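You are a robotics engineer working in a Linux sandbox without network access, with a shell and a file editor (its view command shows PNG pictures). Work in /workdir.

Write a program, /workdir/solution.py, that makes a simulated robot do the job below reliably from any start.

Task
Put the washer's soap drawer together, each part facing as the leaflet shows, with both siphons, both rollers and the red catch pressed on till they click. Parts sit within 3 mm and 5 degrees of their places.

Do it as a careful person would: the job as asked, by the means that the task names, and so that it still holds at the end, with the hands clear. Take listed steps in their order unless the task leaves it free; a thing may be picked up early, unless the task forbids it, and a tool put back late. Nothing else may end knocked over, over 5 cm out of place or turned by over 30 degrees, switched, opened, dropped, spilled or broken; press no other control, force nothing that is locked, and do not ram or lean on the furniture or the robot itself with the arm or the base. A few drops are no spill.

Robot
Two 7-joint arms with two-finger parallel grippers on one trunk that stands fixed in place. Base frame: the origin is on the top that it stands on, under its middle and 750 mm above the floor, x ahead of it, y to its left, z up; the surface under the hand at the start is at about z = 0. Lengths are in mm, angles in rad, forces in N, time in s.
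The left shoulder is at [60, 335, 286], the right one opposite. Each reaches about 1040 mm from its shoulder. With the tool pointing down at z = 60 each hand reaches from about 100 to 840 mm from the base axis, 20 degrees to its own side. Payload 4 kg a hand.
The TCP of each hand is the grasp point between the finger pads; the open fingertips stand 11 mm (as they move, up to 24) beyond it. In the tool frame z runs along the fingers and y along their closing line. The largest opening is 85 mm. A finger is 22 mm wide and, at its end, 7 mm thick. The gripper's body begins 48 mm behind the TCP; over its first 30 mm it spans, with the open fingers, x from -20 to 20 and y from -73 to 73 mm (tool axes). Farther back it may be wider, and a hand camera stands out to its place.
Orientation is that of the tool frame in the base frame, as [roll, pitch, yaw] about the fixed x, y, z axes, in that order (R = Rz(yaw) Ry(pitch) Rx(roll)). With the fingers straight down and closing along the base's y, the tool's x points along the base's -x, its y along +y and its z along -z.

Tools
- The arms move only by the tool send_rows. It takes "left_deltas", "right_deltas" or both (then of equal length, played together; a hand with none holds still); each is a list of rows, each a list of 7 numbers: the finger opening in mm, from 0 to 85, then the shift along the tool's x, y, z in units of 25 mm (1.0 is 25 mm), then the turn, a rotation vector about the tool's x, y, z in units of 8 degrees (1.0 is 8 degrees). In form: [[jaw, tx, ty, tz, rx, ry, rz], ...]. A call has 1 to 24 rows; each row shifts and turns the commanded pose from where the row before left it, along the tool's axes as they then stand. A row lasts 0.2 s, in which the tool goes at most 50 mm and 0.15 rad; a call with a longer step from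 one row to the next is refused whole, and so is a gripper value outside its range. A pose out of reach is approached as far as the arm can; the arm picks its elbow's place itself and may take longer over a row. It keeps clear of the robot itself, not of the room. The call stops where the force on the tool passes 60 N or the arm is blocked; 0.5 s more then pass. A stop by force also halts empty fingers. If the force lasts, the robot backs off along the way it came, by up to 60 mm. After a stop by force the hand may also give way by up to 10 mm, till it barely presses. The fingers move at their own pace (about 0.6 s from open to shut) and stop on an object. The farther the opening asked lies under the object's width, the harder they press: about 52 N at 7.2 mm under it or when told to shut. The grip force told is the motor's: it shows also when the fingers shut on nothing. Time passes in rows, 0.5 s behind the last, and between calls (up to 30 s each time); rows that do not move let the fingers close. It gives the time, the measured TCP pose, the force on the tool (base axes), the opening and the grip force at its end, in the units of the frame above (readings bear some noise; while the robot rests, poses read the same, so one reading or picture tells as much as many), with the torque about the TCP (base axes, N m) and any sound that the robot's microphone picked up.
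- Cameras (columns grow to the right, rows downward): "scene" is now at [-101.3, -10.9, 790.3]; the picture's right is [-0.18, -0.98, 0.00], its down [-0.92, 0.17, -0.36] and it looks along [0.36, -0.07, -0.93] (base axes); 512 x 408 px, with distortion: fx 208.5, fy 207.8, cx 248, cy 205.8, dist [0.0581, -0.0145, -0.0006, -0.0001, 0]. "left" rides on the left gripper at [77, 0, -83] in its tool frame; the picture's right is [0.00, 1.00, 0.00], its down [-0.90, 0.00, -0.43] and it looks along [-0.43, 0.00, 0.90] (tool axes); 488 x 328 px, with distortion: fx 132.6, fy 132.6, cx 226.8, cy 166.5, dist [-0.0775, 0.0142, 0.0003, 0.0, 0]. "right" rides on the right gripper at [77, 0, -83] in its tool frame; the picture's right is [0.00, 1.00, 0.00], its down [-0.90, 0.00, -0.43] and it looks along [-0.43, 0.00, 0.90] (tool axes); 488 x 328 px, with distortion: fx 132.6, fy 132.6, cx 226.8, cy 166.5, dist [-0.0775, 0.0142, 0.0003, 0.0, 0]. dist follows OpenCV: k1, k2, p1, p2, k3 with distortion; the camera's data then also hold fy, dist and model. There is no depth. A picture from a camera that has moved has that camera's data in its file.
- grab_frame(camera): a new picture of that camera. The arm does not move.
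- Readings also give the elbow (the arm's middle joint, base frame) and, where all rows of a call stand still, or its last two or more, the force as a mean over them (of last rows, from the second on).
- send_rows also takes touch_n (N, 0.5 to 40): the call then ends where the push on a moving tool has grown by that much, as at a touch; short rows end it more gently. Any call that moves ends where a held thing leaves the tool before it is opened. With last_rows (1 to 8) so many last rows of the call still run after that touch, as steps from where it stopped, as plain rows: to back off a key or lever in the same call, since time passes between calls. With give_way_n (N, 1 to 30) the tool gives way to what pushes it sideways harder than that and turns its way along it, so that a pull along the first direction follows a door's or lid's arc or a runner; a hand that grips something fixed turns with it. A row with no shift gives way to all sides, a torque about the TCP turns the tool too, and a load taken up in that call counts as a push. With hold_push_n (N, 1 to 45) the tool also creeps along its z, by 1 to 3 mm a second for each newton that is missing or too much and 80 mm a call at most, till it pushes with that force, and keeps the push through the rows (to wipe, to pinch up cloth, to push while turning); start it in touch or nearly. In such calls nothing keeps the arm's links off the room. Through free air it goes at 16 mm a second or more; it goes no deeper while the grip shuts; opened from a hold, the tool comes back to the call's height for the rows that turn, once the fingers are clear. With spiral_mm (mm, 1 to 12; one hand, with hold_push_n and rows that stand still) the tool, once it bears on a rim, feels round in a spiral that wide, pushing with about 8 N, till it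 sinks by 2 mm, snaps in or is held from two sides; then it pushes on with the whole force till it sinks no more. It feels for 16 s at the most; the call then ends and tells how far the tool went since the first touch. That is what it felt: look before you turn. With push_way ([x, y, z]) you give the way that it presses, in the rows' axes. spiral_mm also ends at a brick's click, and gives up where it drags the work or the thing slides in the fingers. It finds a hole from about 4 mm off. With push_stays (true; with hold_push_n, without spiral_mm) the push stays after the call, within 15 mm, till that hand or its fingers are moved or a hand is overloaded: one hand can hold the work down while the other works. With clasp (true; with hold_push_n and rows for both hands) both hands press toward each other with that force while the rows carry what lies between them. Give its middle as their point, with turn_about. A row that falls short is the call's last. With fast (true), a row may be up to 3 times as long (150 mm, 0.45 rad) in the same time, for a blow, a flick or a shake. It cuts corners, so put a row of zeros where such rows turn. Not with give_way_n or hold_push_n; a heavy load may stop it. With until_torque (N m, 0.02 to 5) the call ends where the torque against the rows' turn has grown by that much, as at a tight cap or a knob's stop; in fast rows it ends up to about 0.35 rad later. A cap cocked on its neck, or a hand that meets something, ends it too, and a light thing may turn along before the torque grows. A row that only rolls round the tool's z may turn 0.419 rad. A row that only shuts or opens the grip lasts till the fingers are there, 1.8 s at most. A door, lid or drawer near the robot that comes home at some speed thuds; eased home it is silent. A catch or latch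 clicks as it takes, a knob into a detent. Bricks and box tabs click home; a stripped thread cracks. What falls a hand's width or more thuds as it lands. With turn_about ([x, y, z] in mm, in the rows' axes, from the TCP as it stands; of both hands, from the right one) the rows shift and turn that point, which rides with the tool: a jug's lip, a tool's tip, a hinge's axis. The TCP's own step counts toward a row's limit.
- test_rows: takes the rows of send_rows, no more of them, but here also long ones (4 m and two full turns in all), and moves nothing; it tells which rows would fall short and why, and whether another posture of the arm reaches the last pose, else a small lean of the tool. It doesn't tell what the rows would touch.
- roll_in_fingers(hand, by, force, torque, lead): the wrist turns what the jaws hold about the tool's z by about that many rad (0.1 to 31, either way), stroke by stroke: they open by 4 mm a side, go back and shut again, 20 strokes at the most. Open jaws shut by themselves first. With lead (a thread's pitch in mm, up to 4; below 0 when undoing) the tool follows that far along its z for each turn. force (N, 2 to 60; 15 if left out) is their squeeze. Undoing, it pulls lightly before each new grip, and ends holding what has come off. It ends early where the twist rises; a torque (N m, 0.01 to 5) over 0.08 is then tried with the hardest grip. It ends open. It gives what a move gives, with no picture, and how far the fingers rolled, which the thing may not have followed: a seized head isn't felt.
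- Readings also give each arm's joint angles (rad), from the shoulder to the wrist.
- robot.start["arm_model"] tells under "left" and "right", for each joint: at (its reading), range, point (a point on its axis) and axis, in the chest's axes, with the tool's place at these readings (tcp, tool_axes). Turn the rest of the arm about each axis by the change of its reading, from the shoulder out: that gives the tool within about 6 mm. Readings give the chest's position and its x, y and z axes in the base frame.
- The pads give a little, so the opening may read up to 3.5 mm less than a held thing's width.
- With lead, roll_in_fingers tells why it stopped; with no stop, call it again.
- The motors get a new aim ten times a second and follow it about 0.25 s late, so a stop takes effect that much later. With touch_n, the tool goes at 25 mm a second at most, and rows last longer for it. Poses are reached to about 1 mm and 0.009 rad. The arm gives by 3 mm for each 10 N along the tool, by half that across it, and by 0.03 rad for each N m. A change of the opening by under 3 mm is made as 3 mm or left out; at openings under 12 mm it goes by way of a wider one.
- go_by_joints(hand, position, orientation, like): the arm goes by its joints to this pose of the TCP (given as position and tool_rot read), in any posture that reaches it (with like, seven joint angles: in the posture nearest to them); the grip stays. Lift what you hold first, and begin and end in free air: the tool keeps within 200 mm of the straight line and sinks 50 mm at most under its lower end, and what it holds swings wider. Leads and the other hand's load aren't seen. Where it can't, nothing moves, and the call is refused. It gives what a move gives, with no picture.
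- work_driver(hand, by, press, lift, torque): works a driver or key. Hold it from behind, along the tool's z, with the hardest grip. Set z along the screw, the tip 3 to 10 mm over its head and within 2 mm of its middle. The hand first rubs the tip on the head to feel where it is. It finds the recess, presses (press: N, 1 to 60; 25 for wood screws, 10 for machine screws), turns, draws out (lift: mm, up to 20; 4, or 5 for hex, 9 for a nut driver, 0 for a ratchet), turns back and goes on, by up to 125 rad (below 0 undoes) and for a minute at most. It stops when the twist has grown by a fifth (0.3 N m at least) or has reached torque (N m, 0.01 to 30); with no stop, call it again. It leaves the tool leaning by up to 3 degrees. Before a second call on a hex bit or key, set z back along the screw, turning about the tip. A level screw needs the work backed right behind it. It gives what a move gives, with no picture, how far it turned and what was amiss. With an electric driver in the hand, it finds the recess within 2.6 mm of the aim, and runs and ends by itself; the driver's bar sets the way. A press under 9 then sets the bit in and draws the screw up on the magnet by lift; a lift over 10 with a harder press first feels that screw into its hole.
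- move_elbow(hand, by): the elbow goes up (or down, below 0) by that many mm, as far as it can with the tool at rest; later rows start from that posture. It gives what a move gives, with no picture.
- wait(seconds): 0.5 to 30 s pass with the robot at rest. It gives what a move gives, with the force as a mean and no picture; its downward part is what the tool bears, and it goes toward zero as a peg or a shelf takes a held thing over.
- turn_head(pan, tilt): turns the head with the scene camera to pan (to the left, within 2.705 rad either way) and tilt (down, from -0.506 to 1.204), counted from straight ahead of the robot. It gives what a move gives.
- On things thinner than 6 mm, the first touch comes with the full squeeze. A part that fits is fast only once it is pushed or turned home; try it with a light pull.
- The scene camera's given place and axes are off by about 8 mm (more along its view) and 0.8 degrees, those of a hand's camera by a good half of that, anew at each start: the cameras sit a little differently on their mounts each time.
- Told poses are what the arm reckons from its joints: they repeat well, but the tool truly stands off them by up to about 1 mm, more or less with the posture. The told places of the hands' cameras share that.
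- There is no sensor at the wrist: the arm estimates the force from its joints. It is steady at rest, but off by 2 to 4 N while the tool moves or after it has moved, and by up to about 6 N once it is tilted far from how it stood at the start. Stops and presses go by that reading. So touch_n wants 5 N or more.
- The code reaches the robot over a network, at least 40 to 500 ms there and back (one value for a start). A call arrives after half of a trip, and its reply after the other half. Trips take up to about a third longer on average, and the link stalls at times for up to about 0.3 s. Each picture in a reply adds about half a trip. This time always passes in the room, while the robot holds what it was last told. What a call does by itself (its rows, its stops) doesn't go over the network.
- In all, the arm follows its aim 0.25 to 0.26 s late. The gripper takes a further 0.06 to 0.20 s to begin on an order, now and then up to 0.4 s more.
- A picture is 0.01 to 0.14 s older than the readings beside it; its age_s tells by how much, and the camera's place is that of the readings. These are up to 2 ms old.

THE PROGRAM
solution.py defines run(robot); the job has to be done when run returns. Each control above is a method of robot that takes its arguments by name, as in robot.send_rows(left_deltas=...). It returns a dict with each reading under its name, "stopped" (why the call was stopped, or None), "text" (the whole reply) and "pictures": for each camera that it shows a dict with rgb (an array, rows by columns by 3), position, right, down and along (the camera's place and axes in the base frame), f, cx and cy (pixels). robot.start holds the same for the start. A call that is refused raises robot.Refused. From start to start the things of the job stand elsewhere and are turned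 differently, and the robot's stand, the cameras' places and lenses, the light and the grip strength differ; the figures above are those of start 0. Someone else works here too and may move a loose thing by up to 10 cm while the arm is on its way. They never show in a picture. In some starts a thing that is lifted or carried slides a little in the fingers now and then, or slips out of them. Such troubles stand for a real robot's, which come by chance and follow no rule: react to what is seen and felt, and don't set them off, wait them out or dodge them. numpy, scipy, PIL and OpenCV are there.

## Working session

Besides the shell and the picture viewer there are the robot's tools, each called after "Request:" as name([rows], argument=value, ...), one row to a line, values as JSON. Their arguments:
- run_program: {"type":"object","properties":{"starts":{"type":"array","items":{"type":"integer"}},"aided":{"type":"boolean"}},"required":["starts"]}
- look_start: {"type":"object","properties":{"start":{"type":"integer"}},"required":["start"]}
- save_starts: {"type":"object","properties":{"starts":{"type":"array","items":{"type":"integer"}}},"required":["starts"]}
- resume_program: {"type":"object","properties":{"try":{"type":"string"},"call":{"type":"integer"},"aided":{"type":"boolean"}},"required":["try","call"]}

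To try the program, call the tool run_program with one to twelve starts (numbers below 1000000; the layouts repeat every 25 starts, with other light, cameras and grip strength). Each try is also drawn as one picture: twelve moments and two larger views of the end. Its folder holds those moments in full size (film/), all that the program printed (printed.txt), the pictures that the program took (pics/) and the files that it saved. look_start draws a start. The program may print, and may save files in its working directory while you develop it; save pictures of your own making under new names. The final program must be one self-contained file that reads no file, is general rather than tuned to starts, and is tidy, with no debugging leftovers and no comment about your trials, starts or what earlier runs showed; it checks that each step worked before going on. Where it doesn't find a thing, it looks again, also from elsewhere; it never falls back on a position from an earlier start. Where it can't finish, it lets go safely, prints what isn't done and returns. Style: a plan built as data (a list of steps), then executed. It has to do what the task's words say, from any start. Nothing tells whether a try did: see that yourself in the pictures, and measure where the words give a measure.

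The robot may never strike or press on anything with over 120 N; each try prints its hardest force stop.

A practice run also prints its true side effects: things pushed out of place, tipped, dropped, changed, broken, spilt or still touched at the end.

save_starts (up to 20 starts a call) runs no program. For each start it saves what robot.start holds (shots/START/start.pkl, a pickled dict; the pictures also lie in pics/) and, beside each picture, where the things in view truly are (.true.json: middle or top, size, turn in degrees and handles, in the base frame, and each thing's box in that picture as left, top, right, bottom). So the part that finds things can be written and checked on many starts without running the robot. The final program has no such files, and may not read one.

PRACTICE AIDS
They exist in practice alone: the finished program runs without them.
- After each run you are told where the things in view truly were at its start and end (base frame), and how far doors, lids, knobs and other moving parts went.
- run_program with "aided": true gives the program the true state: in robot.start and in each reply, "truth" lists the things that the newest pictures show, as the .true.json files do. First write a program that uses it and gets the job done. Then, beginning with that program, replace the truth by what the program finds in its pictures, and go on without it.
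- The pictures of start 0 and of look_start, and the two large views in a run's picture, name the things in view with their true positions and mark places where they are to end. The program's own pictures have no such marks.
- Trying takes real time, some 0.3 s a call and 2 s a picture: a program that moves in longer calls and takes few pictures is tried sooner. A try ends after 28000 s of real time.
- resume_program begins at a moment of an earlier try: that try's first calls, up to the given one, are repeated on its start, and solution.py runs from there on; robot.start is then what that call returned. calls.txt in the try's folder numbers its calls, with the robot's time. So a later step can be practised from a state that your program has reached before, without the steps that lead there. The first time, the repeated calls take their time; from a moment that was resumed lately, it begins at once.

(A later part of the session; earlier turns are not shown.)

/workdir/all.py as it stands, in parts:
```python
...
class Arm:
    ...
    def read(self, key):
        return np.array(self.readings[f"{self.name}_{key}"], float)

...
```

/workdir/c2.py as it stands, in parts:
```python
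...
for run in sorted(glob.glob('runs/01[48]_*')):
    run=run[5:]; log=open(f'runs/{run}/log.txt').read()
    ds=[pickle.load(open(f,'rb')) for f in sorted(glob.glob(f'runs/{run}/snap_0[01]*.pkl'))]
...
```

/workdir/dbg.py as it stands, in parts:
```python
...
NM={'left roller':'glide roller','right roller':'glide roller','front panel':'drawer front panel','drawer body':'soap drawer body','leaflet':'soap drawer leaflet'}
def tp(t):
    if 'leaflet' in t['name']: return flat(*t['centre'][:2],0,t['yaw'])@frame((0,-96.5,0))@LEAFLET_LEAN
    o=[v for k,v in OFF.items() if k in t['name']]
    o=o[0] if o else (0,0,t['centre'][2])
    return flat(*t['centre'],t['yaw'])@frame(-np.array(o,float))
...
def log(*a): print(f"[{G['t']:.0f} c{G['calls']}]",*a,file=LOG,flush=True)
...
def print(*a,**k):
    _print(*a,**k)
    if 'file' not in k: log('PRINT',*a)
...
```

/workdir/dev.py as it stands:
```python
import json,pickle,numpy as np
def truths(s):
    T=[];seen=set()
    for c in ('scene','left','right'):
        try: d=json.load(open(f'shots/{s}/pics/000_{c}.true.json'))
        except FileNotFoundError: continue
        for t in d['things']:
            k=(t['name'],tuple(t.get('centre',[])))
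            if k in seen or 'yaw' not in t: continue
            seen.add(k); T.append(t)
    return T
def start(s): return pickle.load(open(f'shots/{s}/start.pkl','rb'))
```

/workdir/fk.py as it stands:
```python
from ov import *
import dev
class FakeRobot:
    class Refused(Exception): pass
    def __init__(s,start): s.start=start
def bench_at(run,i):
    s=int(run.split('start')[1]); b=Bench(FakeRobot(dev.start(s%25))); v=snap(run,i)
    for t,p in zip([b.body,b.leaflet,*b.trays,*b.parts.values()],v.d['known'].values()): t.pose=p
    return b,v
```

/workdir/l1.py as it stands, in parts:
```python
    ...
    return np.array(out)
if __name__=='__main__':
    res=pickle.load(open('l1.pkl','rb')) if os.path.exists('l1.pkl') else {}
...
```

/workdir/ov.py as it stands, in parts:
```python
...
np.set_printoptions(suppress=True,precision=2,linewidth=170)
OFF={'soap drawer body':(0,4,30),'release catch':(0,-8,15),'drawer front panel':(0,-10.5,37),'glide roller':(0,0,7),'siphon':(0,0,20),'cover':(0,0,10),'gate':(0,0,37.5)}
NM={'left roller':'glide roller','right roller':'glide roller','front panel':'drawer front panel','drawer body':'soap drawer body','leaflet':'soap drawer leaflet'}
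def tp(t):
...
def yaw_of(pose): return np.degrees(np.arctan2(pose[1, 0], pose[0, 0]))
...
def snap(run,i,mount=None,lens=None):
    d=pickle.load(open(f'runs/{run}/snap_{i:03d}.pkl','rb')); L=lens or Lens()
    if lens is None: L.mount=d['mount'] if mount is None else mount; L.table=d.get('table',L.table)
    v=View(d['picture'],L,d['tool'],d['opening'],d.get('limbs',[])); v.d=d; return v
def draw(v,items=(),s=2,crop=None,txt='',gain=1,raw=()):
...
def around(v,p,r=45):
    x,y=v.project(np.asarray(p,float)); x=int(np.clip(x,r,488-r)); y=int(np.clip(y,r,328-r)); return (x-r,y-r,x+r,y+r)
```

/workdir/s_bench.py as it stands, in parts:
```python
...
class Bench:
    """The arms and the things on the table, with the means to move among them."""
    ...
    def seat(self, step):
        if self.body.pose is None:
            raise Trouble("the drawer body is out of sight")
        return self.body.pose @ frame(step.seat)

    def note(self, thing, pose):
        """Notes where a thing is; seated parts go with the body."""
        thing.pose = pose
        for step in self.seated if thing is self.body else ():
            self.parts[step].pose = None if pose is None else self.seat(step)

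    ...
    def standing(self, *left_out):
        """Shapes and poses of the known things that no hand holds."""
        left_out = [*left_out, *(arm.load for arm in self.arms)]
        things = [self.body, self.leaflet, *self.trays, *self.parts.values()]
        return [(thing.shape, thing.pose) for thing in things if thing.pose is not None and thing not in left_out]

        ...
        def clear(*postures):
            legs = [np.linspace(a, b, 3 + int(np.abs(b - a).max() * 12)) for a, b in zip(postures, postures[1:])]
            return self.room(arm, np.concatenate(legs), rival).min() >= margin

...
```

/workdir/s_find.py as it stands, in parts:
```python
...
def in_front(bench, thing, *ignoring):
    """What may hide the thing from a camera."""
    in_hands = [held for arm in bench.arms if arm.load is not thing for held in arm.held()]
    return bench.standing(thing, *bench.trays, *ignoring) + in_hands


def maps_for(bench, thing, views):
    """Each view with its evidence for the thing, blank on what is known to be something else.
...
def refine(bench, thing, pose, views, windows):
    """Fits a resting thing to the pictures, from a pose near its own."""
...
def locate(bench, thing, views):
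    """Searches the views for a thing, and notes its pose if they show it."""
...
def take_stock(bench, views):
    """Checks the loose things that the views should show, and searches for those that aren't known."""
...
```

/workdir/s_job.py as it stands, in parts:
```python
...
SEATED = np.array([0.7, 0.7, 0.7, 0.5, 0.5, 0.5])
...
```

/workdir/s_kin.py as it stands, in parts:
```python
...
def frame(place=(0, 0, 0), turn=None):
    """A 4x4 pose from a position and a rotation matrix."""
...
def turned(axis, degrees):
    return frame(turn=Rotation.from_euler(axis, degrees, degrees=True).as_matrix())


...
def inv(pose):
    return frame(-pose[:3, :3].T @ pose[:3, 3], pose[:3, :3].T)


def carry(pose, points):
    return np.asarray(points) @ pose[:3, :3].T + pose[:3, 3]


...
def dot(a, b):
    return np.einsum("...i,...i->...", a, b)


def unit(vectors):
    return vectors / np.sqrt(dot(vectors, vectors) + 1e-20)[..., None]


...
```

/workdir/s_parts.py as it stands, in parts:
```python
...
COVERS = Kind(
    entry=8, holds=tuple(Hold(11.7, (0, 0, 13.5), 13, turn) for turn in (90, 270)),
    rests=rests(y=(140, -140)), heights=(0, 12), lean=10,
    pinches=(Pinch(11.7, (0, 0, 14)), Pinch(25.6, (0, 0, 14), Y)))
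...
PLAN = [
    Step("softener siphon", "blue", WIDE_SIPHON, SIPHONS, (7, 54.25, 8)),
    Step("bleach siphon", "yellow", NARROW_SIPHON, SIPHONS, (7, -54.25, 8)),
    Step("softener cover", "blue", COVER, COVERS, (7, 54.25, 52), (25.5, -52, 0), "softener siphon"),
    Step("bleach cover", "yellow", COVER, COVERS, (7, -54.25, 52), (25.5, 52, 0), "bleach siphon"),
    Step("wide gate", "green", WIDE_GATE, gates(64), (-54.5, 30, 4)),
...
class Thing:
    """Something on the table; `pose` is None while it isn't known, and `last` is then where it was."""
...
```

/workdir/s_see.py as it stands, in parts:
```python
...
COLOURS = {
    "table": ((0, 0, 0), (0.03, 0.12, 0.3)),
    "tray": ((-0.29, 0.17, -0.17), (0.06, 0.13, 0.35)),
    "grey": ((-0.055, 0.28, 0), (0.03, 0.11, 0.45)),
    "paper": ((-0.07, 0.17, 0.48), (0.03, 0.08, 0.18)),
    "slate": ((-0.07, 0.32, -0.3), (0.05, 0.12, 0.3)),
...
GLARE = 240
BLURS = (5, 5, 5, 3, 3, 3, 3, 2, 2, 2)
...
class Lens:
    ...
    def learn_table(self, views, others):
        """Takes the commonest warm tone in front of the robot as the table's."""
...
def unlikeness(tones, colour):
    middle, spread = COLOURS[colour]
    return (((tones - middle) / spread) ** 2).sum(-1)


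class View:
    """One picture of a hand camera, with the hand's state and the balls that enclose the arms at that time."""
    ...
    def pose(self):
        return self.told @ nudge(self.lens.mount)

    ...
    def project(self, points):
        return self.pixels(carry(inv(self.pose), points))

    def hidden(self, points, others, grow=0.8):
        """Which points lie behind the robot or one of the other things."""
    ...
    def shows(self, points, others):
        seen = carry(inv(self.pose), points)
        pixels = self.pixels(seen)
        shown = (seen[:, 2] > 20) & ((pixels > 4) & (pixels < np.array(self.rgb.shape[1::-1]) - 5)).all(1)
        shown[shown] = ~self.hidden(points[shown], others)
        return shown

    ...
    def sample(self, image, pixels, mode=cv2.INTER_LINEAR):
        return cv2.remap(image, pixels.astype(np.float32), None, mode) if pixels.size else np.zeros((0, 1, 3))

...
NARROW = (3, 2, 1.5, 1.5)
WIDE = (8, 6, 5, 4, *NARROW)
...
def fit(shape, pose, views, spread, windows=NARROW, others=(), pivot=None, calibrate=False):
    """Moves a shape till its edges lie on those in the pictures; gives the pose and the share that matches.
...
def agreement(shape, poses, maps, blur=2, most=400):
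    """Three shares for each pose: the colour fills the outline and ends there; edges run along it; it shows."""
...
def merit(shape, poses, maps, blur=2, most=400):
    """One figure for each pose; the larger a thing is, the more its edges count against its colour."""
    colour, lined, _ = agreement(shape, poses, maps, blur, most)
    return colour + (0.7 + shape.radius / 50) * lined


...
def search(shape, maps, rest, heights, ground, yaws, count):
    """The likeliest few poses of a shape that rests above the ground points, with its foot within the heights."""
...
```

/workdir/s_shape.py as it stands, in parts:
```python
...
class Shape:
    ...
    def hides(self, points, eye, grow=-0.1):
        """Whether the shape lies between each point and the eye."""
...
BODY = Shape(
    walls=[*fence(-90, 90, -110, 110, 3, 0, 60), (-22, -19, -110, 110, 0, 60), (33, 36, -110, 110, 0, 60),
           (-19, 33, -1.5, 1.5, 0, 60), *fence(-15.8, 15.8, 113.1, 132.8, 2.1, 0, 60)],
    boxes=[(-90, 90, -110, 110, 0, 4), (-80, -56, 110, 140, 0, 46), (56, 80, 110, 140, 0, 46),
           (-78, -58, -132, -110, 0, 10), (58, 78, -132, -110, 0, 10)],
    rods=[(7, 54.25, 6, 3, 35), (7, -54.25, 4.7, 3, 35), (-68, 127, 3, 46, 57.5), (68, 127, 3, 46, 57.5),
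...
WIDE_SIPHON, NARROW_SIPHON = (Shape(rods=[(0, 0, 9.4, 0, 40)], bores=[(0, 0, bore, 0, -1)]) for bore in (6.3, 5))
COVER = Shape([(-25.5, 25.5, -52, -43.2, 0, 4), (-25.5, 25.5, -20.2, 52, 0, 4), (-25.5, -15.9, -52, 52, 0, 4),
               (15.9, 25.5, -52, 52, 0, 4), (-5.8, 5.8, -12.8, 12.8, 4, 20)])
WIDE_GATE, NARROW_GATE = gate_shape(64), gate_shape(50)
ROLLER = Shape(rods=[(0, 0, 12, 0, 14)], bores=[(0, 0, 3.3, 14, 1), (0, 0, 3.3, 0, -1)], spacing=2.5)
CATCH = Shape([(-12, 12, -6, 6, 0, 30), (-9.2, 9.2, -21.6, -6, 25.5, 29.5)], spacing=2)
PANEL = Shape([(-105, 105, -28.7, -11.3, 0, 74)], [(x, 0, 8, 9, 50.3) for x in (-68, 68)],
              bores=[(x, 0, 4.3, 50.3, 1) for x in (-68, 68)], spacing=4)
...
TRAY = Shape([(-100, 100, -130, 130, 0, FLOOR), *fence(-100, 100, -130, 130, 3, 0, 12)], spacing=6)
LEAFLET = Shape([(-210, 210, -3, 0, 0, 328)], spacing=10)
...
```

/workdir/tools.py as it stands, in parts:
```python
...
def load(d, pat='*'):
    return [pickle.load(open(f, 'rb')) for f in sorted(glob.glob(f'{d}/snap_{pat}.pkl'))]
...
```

View /workdir/o.png

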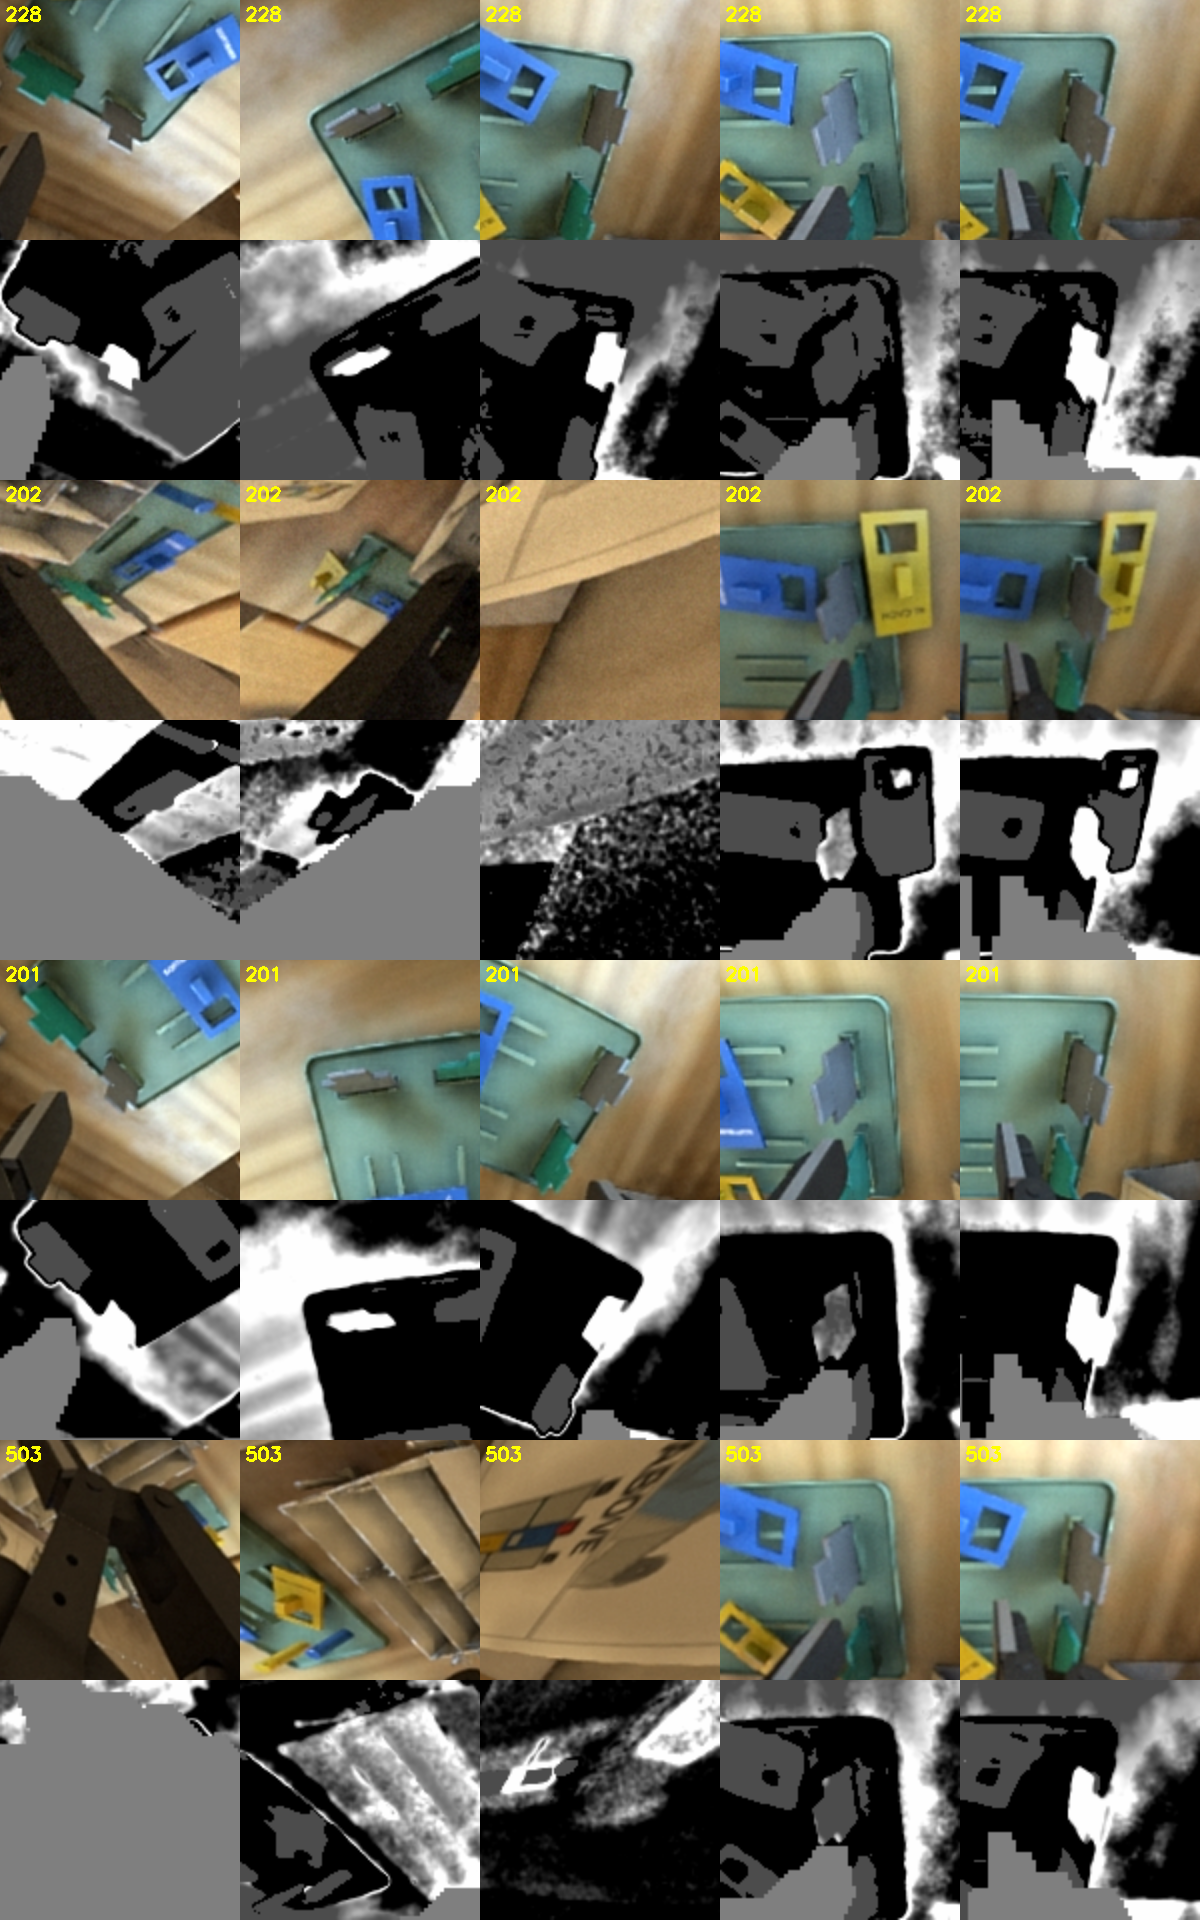

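```bash
cd /workdir && cat > data.py <<'E'
from fk import *
import re,os
RUNS=sorted(os.path.basename(r) for p in ('035','036','037','033','026','022') for r in glob.glob(f'runs/{p}_*') if os.path.exists(r+'/snap_015.pkl'))
SH={'soap drawer body':(BODY,'grey'),'leaflet':(LEAFLET,'paper'),'tray':(TRAY,'tray'),'panel':(PANEL,'grey'),'narrow gate':(NARROW_GATE,'slate'),'wide gate':(WIDE_GATE,'green'),
    'softener cover':(COVER,'blue'),'bleach cover':(COVER,'yellow'),'softener siphon':(WIDE_SIPHON,'blue'),'bleach siphon':(NARROW_SIPHON,'yellow'),'roller':(ROLLER,'black'),'catch':(CATCH,'red')}
def things(v):
    out=[]
    for t in v.d['truth'] or []:
        for k,(sh,c) in SH.items():
            if k in t['name'] and 'yaw' in t and 'centre' in t:
                p=tp(t)
                if k=='tray': p[2,3]=0
                out.append((k,sh,c,p,t))
    return out
def nsnaps(run): return len(glob.glob(f'runs/{run}/snap_*.pkl'))
def final_lenses(run,i=15):
    L={}
    for j in range(i,0,-1):
        v=snap(run,j)
        if v.lens.mount.any() and v.d['hand'] not in L: L[v.d['hand']]=v.lens
    for j in range(i,nsnaps(run)):
        if len(L)==2: break
        v=snap(run,j)
        if v.lens.mount.any() and v.d['hand'] not in L: L[v.d['hand']]=v.lens
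    return L
E
cat > h5.py <<'E'
from data import *
out=[]
for run in RUNS:
    for i in range(10,min(nsnaps(run),60 if run[:3]!='035' else 99),1 if run[:3]=='035' else 2):
        v=snap(run,i)
        if not v.lens.mount.any() or 'table' not in v.d: continue
        TH=things(v)
        for k,sh,c,p,t in TH:
            if k in('leaflet',) or t.get('tilt',0)>4 or np.linalg.norm(p[:3,3]-v.pose[:3,3])>420 or (v.d['load'] and k in v.d['load']): continue
            pts,nr=sh.skin; pts=carry(p,pts); nn=unit(nr@p[:3,:3].T); eye=v.pose[:3,3]
            facing=dot(nn,unit(eye-pts))>.3
            mid=carry(p,sh.middle); pts=pts+(mid-pts)*0.0
            ok=facing&v.shows(pts,[(s2,p2) for _,s2,_,p2,_ in TH if p2 is not p])&~sh.hides(carry(inv(p),pts+.3*nn),carry(inv(p),eye))&(pts[:,2]>(13 if k!='tray' and k!='roller' else 3))
            key=np.round(unit(nr)).astype(int)@[1,3,9]
            for f in set(key[ok]):
                m=ok&(key==f)
                if m.sum()<8: continue
                tt=v.sample(v.tones,v.project(pts[m])[:,None])[:,0]-v.lens.table
                out.append((run,i,k,c,f==9,*np.median(tt,0)))
pickle.dump(out,open('h5.pkl','wb'))
import matplotlib; matplotlib.use('Agg'); import matplotlib.pyplot as plt
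E
sed -i '$d' h5.py; time OMP_NUM_THREADS=1 python h5.py; python -c "import matplotlib" 
```

```text
real	0m19.918s
user	0m16.206s
sys	0m0.946s
Traceback (most recent call last):
  File "<string>", line 1, in <module>
    import matplotlib
ModuleNotFoundError: No module named 'matplotlib'
```

```bash
cd /workdir && cat > h6.py <<'E'
from data import *
D=pickle.load(open('h5.pkl','rb'))
ims=[]
for cs in (('slate','grey'),('black','tray'),('blue','green'),('yellow','red')):
  row=[]
  for c in cs:
    A=np.array([d[5:] for d in D if d[3]==c and d[2]!='soap drawer body']); hard=np.array([d[0][:3]=='035' for d in D if d[3]==c and d[2]!='soap drawer body'])
    m,s=map(np.array,COLOURS[c]); print(c,len(A),'med',np.median(A,0),'p2',np.percentile(A,2,0),'p98',np.percentile(A,98,0),'unl>9: %.2f'%np.mean(unlikeness(A,c)>9))
    for k,sc in ((0,500),(2,130)):
        im=np.full((330,400,3),255,np.uint8); f=lambda a:(int(200+(a[1]-m[1])*250),int(165-(a[k]-m[k])*sc*(.4 if k==0 and s[0]>.1 else 1)))
        for a,h in zip(A,hard): cv2.circle(im,f(a),1,(0,0,255) if h else (0,0,0),-1)
        for nm in (c,'table','tray'):
            mm,ss=map(np.array,COLOURS[nm]); cv2.ellipse(im,f(mm),(int(ss[1]*250*2),int(ss[k]*sc*2*(.4 if k==0 and s[0]>.1 else 1))),0,0,360,(255,0,0) if nm==c else (0,160,0),1)
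        cv2.putText(im,c+(' tint' if k==0 else ' bright')+' vs cool',(5,15),0,.5,(0,0,0)); cv2.rectangle(im,(0,0),(399,329),0); row.append(im)
  ims.append(np.hstack(row))
cv2.imwrite('o.png',np.vstack(ims))
E
python h6.py
```

```text
slate 565 med [-0.1   0.38 -0.17] p2 [-0.21  0.23 -0.68] p98 [-0.    0.61  0.51] unl>9: 0.10
grey 371 med [-0.06  0.24  0.21] p2 [-0.09  0.07 -0.45] p98 [-0.04  0.36  0.61] unl>9: 0.00
black 1493 med [-0.16  0.19 -1.09] p2 [-0.28 -0.01 -1.72] p98 [ 0.05  0.37 -0.41] unl>9: 0.01
tray 1949 med [-0.3   0.23 -0.19] p2 [-0.4   0.02 -0.74] p98 [-0.18  0.45  0.3 ] unl>9: 0.02
blue 1562 med [-0.32  0.88 -0.31] p2 [-0.54  0.48 -1.  ] p98 [-0.03  1.12  0.34] unl>9: 0.05
green 629 med [-0.76  0.27 -0.35] p2 [-1.23  0.12 -0.79] p98 [-0.31  0.46  0.16] unl>9: 0.02
yellow 1712 med [-0.42 -0.71 -0.15] p2 [-0.62 -1.38 -0.85] p98 [-0.13 -0.06  0.43] unl>9: 0.02
red 569 med [ 0.75  0.05 -0.54] p2 [ 0.37 -0.09 -1.11] p98 [ 0.92  0.2  -0.21] unl>9: 0.00
```

View /workdir/o.png

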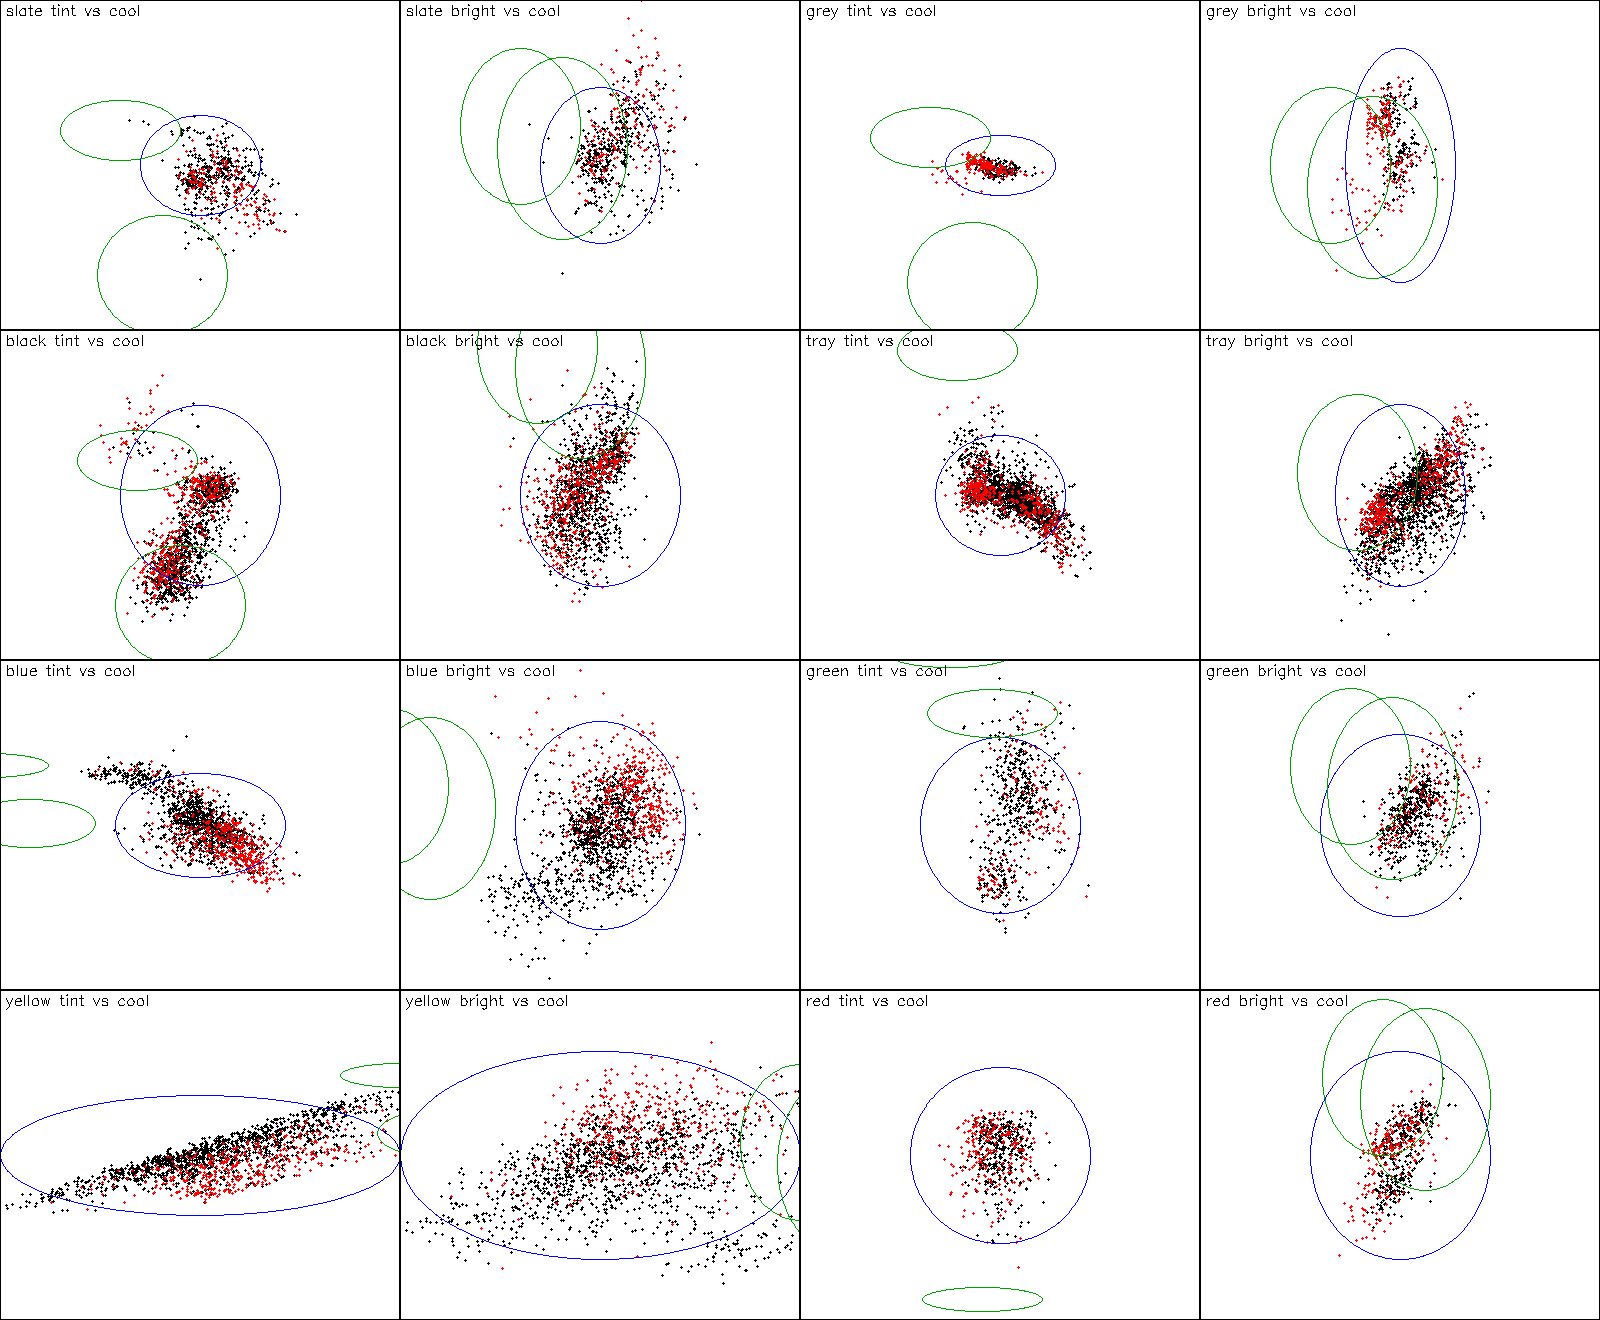

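```bash
cd /workdir && cat > sv.py <<'E'
"""survey replay: python sv.py TAG [variant files..]"""
import sys,os
exec(open('data.py').read().replace('from fk import *',open('fk.py').read().replace('from ov import *',open('ov.py').read())))
for f in sys.argv[2:]:
    if f.endswith('.py'): exec(open(f).read())
from multiprocessing import Pool
def survey_len(run):
    if run[:3] in('035','036','037'):
        L=open(f'runs/{run}/log.txt').read(); return int(re.search(r'STAGE close (\d+)',L)[1]),int(re.search(r'STAGE sight narrow gate (\d+)',L)[1])
    for i in range(8,40):
        k=list(snap(run,i).d['known'].values())
        if any(p is not None for p in k[4:]): break
    for j in range(6,40):
        k=list(snap(run,j).d['known'].values())
        if any(p is not None for p in k[2:4]) or j==i: break
    return j,i
REC=[]
_c=convincing
def convincing(thing,pose,support,maps,**k):
    ok=_c(thing,pose,support,maps,**k); c,l,s=(x[0] for x in agreement(thing.shape,pose[None],maps))
    REC.append([thing.name,ok,support,c/max(s,.01),l/max(s,.01),s,pose]); return ok
def error(name,pose,TH):
    n={'left roller':'roller','right roller':'roller','front panel':'panel','release catch':'catch','drawer body':'soap drawer body'}.get(name,name); best=(999,0)
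    for k,sh,c,p,t in TH:
        if k==n:
            d=np.linalg.norm((carry(pose,sh.middle)-carry(p,sh.middle))[:2]); sym=180 if 'gate' in n or n=='tray' else 1e-3 if n=='roller' or 'siphon' in n else 360
            best=min(best,(d,abs((yaw_of(pose)-yaw_of(p)+sym/2)%sym-sym/2)))
    return best
def one(run):
    a,b=survey_len(run)
    if b-a<3: return []
    s=int(run.split('start')[1]); bench=Bench(FakeRobot(dev.start(s%25))); L=final_lenses(run,b-1)
    for arm in bench.arms: arm.lens=L[arm.name]
    V=[]
    for i in range(b):
        d=snap(run,i).d; V.append(snap(run,i,lens=L[d['hand']]))
    seen={}
    for v in V:
        th=things(v)
        for k in set(t[0] for t in th):
            new=[t for t in th if t[0]==k]
            if k in('tray','roller'): new+=[t for t in seen.get(k,[]) if all(np.linalg.norm(t[3][:3,3]-u[3][:3,3])>20 for u in new)]
            seen[k]=new[:2]
    TH=[t for ts in seen.values() for t in ts]
    bench.body.pose=list(V[b-1].d['known'].values())[0]
    if bench.body.pose is None: return []
    for arm in bench.arms: arm.lens.learn_table([v for v in V[a-8:a] if v.lens is arm.lens],bench.standing())
    REC.clear(); out=[]
    for thing in (bench.leaflet,*bench.trays): locate(bench,thing,V[:a])
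    out+=[('far',run,*r[:6],*error(r[0],r[6],TH)) for r in REC]; REC.clear()
    take_stock(bench,V[a:b]+V[a-8:a:2])
    out+=[('close',run,*r[:6],*error(r[0],r[6],TH)) for r in REC]; REC.clear()
    # ghosts: everything is known, so any find is false
    for k,p in zip(PLAN,bench.parts.values()):
        c=[t for t in TH if t[1] is k.shape and t[2]==k.colour]
        if c and k.kind is not COVERS: p.pose=c[-1 if 'right' in k.name else 0][3]
    for tr,t in zip(bench.trays,seen.get('tray',[])): tr.pose=t[3]
    for k in (5,6,9):
        st=PLAN[k]
        for W in (V[a:a+3],V[b-3:b]): locate(bench,Thing(st.name,st.colour,st.shape,st.kind),W)
    out+=[('ghost',run,*r[:6],*error(r[0],r[6],TH)) for r in REC]
    return out
def report(R):
    for stage in ('far','close'):
        for n in dict.fromkeys(r[2] for r in R if r[0]==stage):
            rs=[r for r in R if r[0]==stage and r[2]==n]; good=[r for r in rs if r[8]<(25 if n=='leaflet' else 10) and r[9]<20]
            A=np.array([r[4:8] for r in good]); bad=[r for r in rs if r not in good]
            print(f"{stage} {n:16s} {sum(r[3] for r in good)}/{len(rs)} sup {A[:,0].min():.2f} {np.median(A[:,0]):.2f} col {A[:,1].min():.2f} {np.median(A[:,1]):.2f}",
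                  'refused',[f'{r[1][9:]}:{r[4]:.2f},{r[5]:.2f},{r[7]:.2f}' for r in good if not r[3]],'wrong',[f"{r[1][9:]}{'!' if r[3] else ''}:{r[4]:.2f},{r[5]:.2f},{r[8]:.0f}mm,{r[9]:.0f}d" for r in bad])
    for n in dict.fromkeys(r[2] for r in R if r[0]=='ghost'):
        rs=[r for r in R if r[0]=='ghost' and r[2]==n and r[8]>25]
        print('ghost',n,sum(r[3] for r in rs),'/',len(rs),[f'{r[1][9:]}:{r[4]:.2f},{r[5]:.2f},{r[7]:.2f}' for r in rs if r[3]][:10])
if __name__=='__main__':
    runs=[r for r in RUNS if 'table' in snap(r,0).d]
    if 'hard' in sys.argv: runs=[r for r in runs if r[:3]>='035']
    with Pool(2) as p: R=[r for rs in p.map(one,runs,1) for r in rs]
    pickle.dump(R,open(f'sv_{sys.argv[1]}.pkl','wb')); print(len(runs),'runs'); report(R)
E
time OMP_NUM_THREADS=1 python sv.py v0
```

```text
Still running in the background as job /tmp/bash_jobs.1000/2c33a61dd892 (pid 9760).
```

```bash
cd /workdir && cat > v1.py <<'E'
DAYLIGHT=np.array([-0.06,0.17,0.38])
COLOURS.update(slate=((-0.085,0.31,-0.35),(0.045,0.085,0.25)), tray=((-0.28,0.15,-0.28),(0.05,0.1,0.3)))
def unlikeness(tones, colour, daylit=False):
    middle, spread = COLOURS[colour]
    off, way = (tones - middle) / spread, DAYLIGHT / spread
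    return dot(off, off) - daylit * np.maximum(off @ way, 0) ** 2 / (1 + way @ way)
def evidence(self, colour, others):
    eye, rays = self.pose[:3, 3], self.rays @ self.pose[:3, :3].T
    rows, columns, _ = self.rgb.shape
    clear = ~self.hidden(eye + rays * (eye[2] / np.maximum(-rays[:, 2], 0.1))[:, None], others, 2)
    clear = clear.reshape((rows + 1) // 2, -1).repeat(2, 0).repeat(2, 1)[:rows, :columns]
    tones = self.tones - self.lens.table
    daylit = colour not in ("grey","paper")
    ground = np.min([unlikeness(tones, name, daylit or name=="tray") for name in ("table", "tray") if name != colour], 0)
    likeness = np.clip((np.minimum(ground, 11) - unlikeness(tones, colour, daylit)) / 4, np.where(ground < 11, -1, -0.4), 1)
    likeness = np.where(self.rgb.max(2) > GLARE, np.maximum(likeness, 0.1), likeness)
    grains = {}
    for blur in set(BLURS):
        grain = cv2.GaussianBlur(self.grain * clear[..., None], None, blur) * (1 + blur ** 2 / 2) ** 0.5
        grains[blur] = grain / np.maximum(1, np.linalg.norm(grain, axis=2, keepdims=True))
    return np.float32(likeness * clear), grains
View.evidence=evidence
E
cat > v2.py <<'E'
DAYLIGHT=np.array([-0.06,0.17,0.38])
COLOURS.update(slate=((-0.085,0.31,-0.35),(0.045,0.085,0.25)), tray=((-0.28,0.15,-0.28),(0.05,0.1,0.3)))
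def unlikeness(tones, colour, daylit=False):
    middle, spread = COLOURS[colour]
    off, way = (tones - middle) / spread, DAYLIGHT / spread
    return dot(off, off) - daylit * np.maximum(off @ way, 0) ** 2 / (1 + way @ way)
def evidence(self, colour, others):
    eye, rays = self.pose[:3, 3], self.rays @ self.pose[:3, :3].T
    rows, columns, _ = self.rgb.shape
    clear = ~self.hidden(eye + rays * (eye[2] / np.maximum(-rays[:, 2], 0.1))[:, None], others, 2)
    clear = clear.reshape((rows + 1) // 2, -1).repeat(2, 0).repeat(2, 1)[:rows, :columns]
    tones = self.tones - self.lens.table
    bare = (clear & (unlikeness(tones, "table", True) < 7))[..., None]
    sums = cv2.GaussianBlur(np.float32(np.dstack([tones * bare, bare])[::4,::4]), None, 6)
    light = cv2.resize(sums[..., :3] / (sums[..., 3:] + 0.02), (columns, rows))
    ground = np.minimum(unlikeness(tones - light, "table"), unlikeness(tones, "tray", True) + 99 * (colour == "tray"))
    likeness = np.clip((np.minimum(ground, 11) - unlikeness(tones, colour, True)) / 4, np.where(ground < 11, -1, -0.4), 1)
    likeness = np.where(self.rgb.max(2) > GLARE, np.maximum(likeness, 0.1), likeness)
    grains = {}
    for blur in set(BLURS):
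        grain = cv2.GaussianBlur(self.grain * clear[..., None], None, blur) * (1 + blur ** 2 / 2) ** 0.5
        grains[blur] = grain / np.maximum(1, np.linalg.norm(grain, axis=2, keepdims=True))
    return np.float32(likeness * clear), grains
View.evidence=evidence
E
cat > h4.py <<'E'
import sys
exec(open('ov.py').read())
old=View.evidence; C0=dict(COLOURS); u0=unlikeness
name,col=sys.argv[1:3]
cases=[(228,10),(228,16),(201,10),(201,11),(201,12),(315,26),(202,16),(237,11)] if col=='slate' else [(228,13),(228,15),(201,13),(201,14),(315,27),(514,14),(223,13),(237,14)]
rows=[]
for var in (None,'pic','v1.py','v2.py'):
    if var and var!='pic': exec(open(var).read())
    row=[]
    for s,i in cases:
        v=snap(f'035_start{s}',i); T={t['name']:t for t in v.d['truth']}
        c=around(v,T[name]['centre'],60 if col=='slate' else 80) if name in T else (0,0,120,120)
        m=v.evidence(col,[])[0][c[1]:c[3],c[0]:c[2]]
        row.append(cv2.resize(draw(v,s=2,crop=c,gain=1.2,txt=str(s)) if var=='pic' else cv2.cvtColor(((m+1)*127).astype(np.uint8),cv2.COLOR_GRAY2BGR),(200,200)))
    rows.append(np.hstack(row))
cv2.imwrite(f'o_{col}.png',np.vstack(rows))
E
export OMP_NUM_THREADS=1; python h4.py "narrow gate" slate; python h4.py "drawer front panel" grey; python -c "
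import cv2,numpy as np; cv2.imwrite('o.png',np.vstack([cv2.imread('o_slate.png'),cv2.imread('o_grey.png')]))"
```

```text
(no output)
```

View /workdir/o.png

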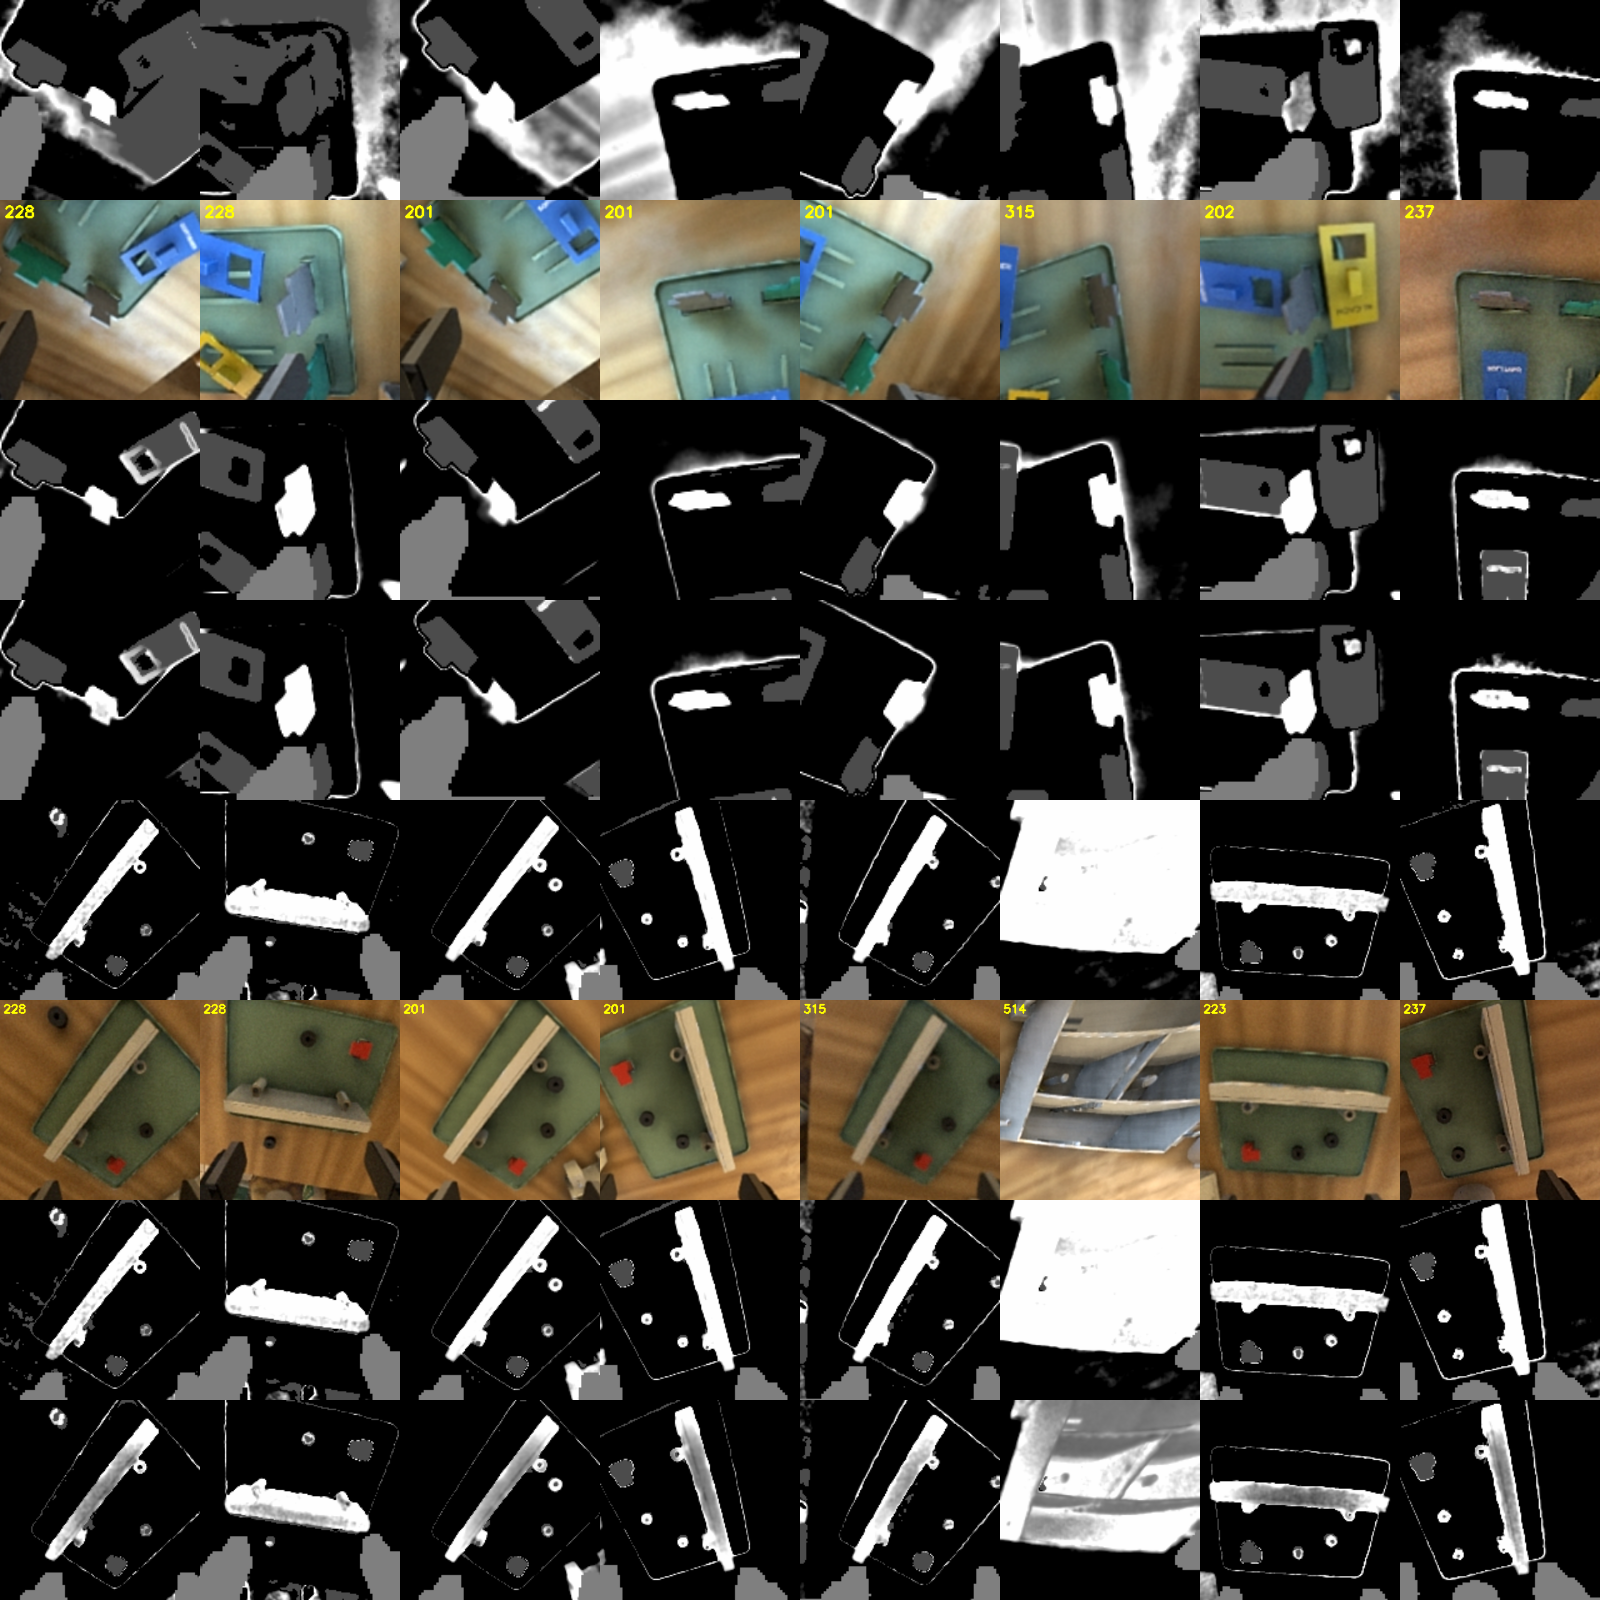

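```bash
cd /workdir; ps aux --sort=-%cpu | head -5 | cut -c1-150; cat /tmp/bash_jobs.1000/2c33a61dd892/stdout /tmp/bash_jobs.1000/2c33a61dd892/stderr
```

```text
USER       PID %CPU %MEM    VSZ   RSS TTY      STAT START   TIME COMMAND
root         1  0.3  0.3  67112 14636 ?        S<Ll Dec28   2:49 /process_api --firecracker-init --addr 0.0.0.0:2024 --max-ws-buffer-size 32768 --bloc
```

```bash
cd /workdir && cat > fl.py <<'E'
from data import *
def flipped(kind,pose):
    pinch=np.array(kind.holds[0].pinch); return pose@frame(pinch)@turned('z',180)@frame(-pinch)
res={}
for run in RUNS:
    L=open(f'runs/{run}/log.txt').read()
    if 'table' not in snap(run,0).d: continue
    for m in re.finditer(r'(confirm|locate|seatcheck) (softener cover|bleach cover|release catch|front panel) ok v\[([\d, ]+)\]',L):
        idx=eval('['+m[3]+']'); st=[s for s in PLAN if s.name==m[2]][0]
        sight=m[1]=='confirm' and len(idx)==2
        if not (sight or m[1]=='seatcheck'): continue
        b,_=bench_at(run,idx[-1]); V=[snap(run,i) for i in idx]; th=b.parts[st]
        if sight:
            ts=[t for t in V[-1].d['truth'] if NM.get(st.name,st.name) in t['name']]
            if not ts or th.pose is None or abs((yaw_of(th.pose)-ts[0]['yaw']+180)%360-180)>15: continue
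            maps=maps_for(b,th,V); o=[]
            for p in (th.pose,flipped(st.kind,th.pose)):
                q,s=max((refine(b,th,p,V,w) for w in (NARROW,WIDE)),key=lambda f:f[1]); o+=[s,merit(st.shape,q[None],maps)[0]]
            res.setdefault(('sight',st.kind is COVERS and 'cover' or st.name),[]).append((o[0]-o[2],o[1]-o[3],run[9:],idx[0]))
        else:
            if b.body.pose is None: continue
            b.seated=[s for s in PLAN if b.parts[s].pose is not None and np.linalg.norm(b.parts[s].pose[:3,3]-b.seat(s)[:3,3])<8]
            b.note(b.body,refine(b,b.body,b.body.pose,V,NARROW)[0]); oth=in_front(b,th); o=[]; maps=maps_for(b,th,V)
            for p in (b.seat(st),flipped(st.kind,b.seat(st))):
                q,s=fit(st.shape,p,V,SEATED,(1.5,1.5),oth); o+=[s,merit(st.shape,q[None],maps)[0]]
            res.setdefault(('seat',st.kind is COVERS and 'cover' or st.name),[]).append((o[0]-o[2],o[1]-o[3],run[9:],idx[0]))
for k,r in res.items():
    A=np.array([x[:2] for x in r]); print(k,len(r),'dsup',np.percentile(A[:,0],(0,5,50)),'dmerit',np.percentile(A[:,1],(0,5,50)),'sum',np.percentile(A.sum(1),(0,5,50)),[x[2:] for x in sorted(r)[:2]])
E
OMP_NUM_THREADS=1 timeout 570 python fl.py; cat /tmp/bash_jobs.1000/2c33a61dd892/stdout
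```

```text
('sight', 'cover') 67 dsup [0.03 0.05 0.08] dmerit [0.   0.19 0.29] sum [0.04 0.26 0.37] [('51', 30), ('315', 27)]
('seat', 'cover') 115 dsup [-0.03  0.1   0.27] dmerit [0.11 0.15 0.27] sum [0.2  0.33 0.53] [('46', 42), ('51', 35)]
('sight', 'release catch') 44 dsup [-0.    0.09  0.19] dmerit [0.46 0.62 0.81] sum [0.68 0.84 1.  ] [('315', 65), ('33', 72)]
('seat', 'release catch') 58 dsup [0.06 0.11 0.2 ] dmerit [-0.03  0.06  0.31] sum [0.17 0.19 0.51] [('315', 179), ('33', 77)]
('sight', 'front panel') 43 dsup [0.07 0.11 0.15] dmerit [-0.01  0.11  0.21] sum [0.06 0.24 0.35] [('43', 79), ('59', 79)]
('seat', 'front panel') 58 dsup [-0.02 -0.01  0.06] dmerit [-0.25 -0.12  0.08] sum [-0.08  0.02  0.17] [('315', 176), ('315', 179)]
```

```bash
cd /workdir && tail -20 /tmp/bash_jobs.1000/2c33a61dd892/stderr; ls sv_*.pkl
```

```text
  File "<string>", line 368, in learn_table
ValueError: need at least one array to concatenate
"""

The above exception was the direct cause of the following exception:

Traceback (most recent call last):
  File "/workdir/sv.py", line 76, in <module>
    with Pool(2) as p: R=[r for rs in p.map(one,runs,1) for r in rs]
                                      ~~~~~^^^^^^^^^^^^
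ValueError: need at least one array to concatenate

real	21m38.832s
user	39m23.821s
sys	0m53.724sls: cannot access 'sv_*.pkl': No such file or directory
```

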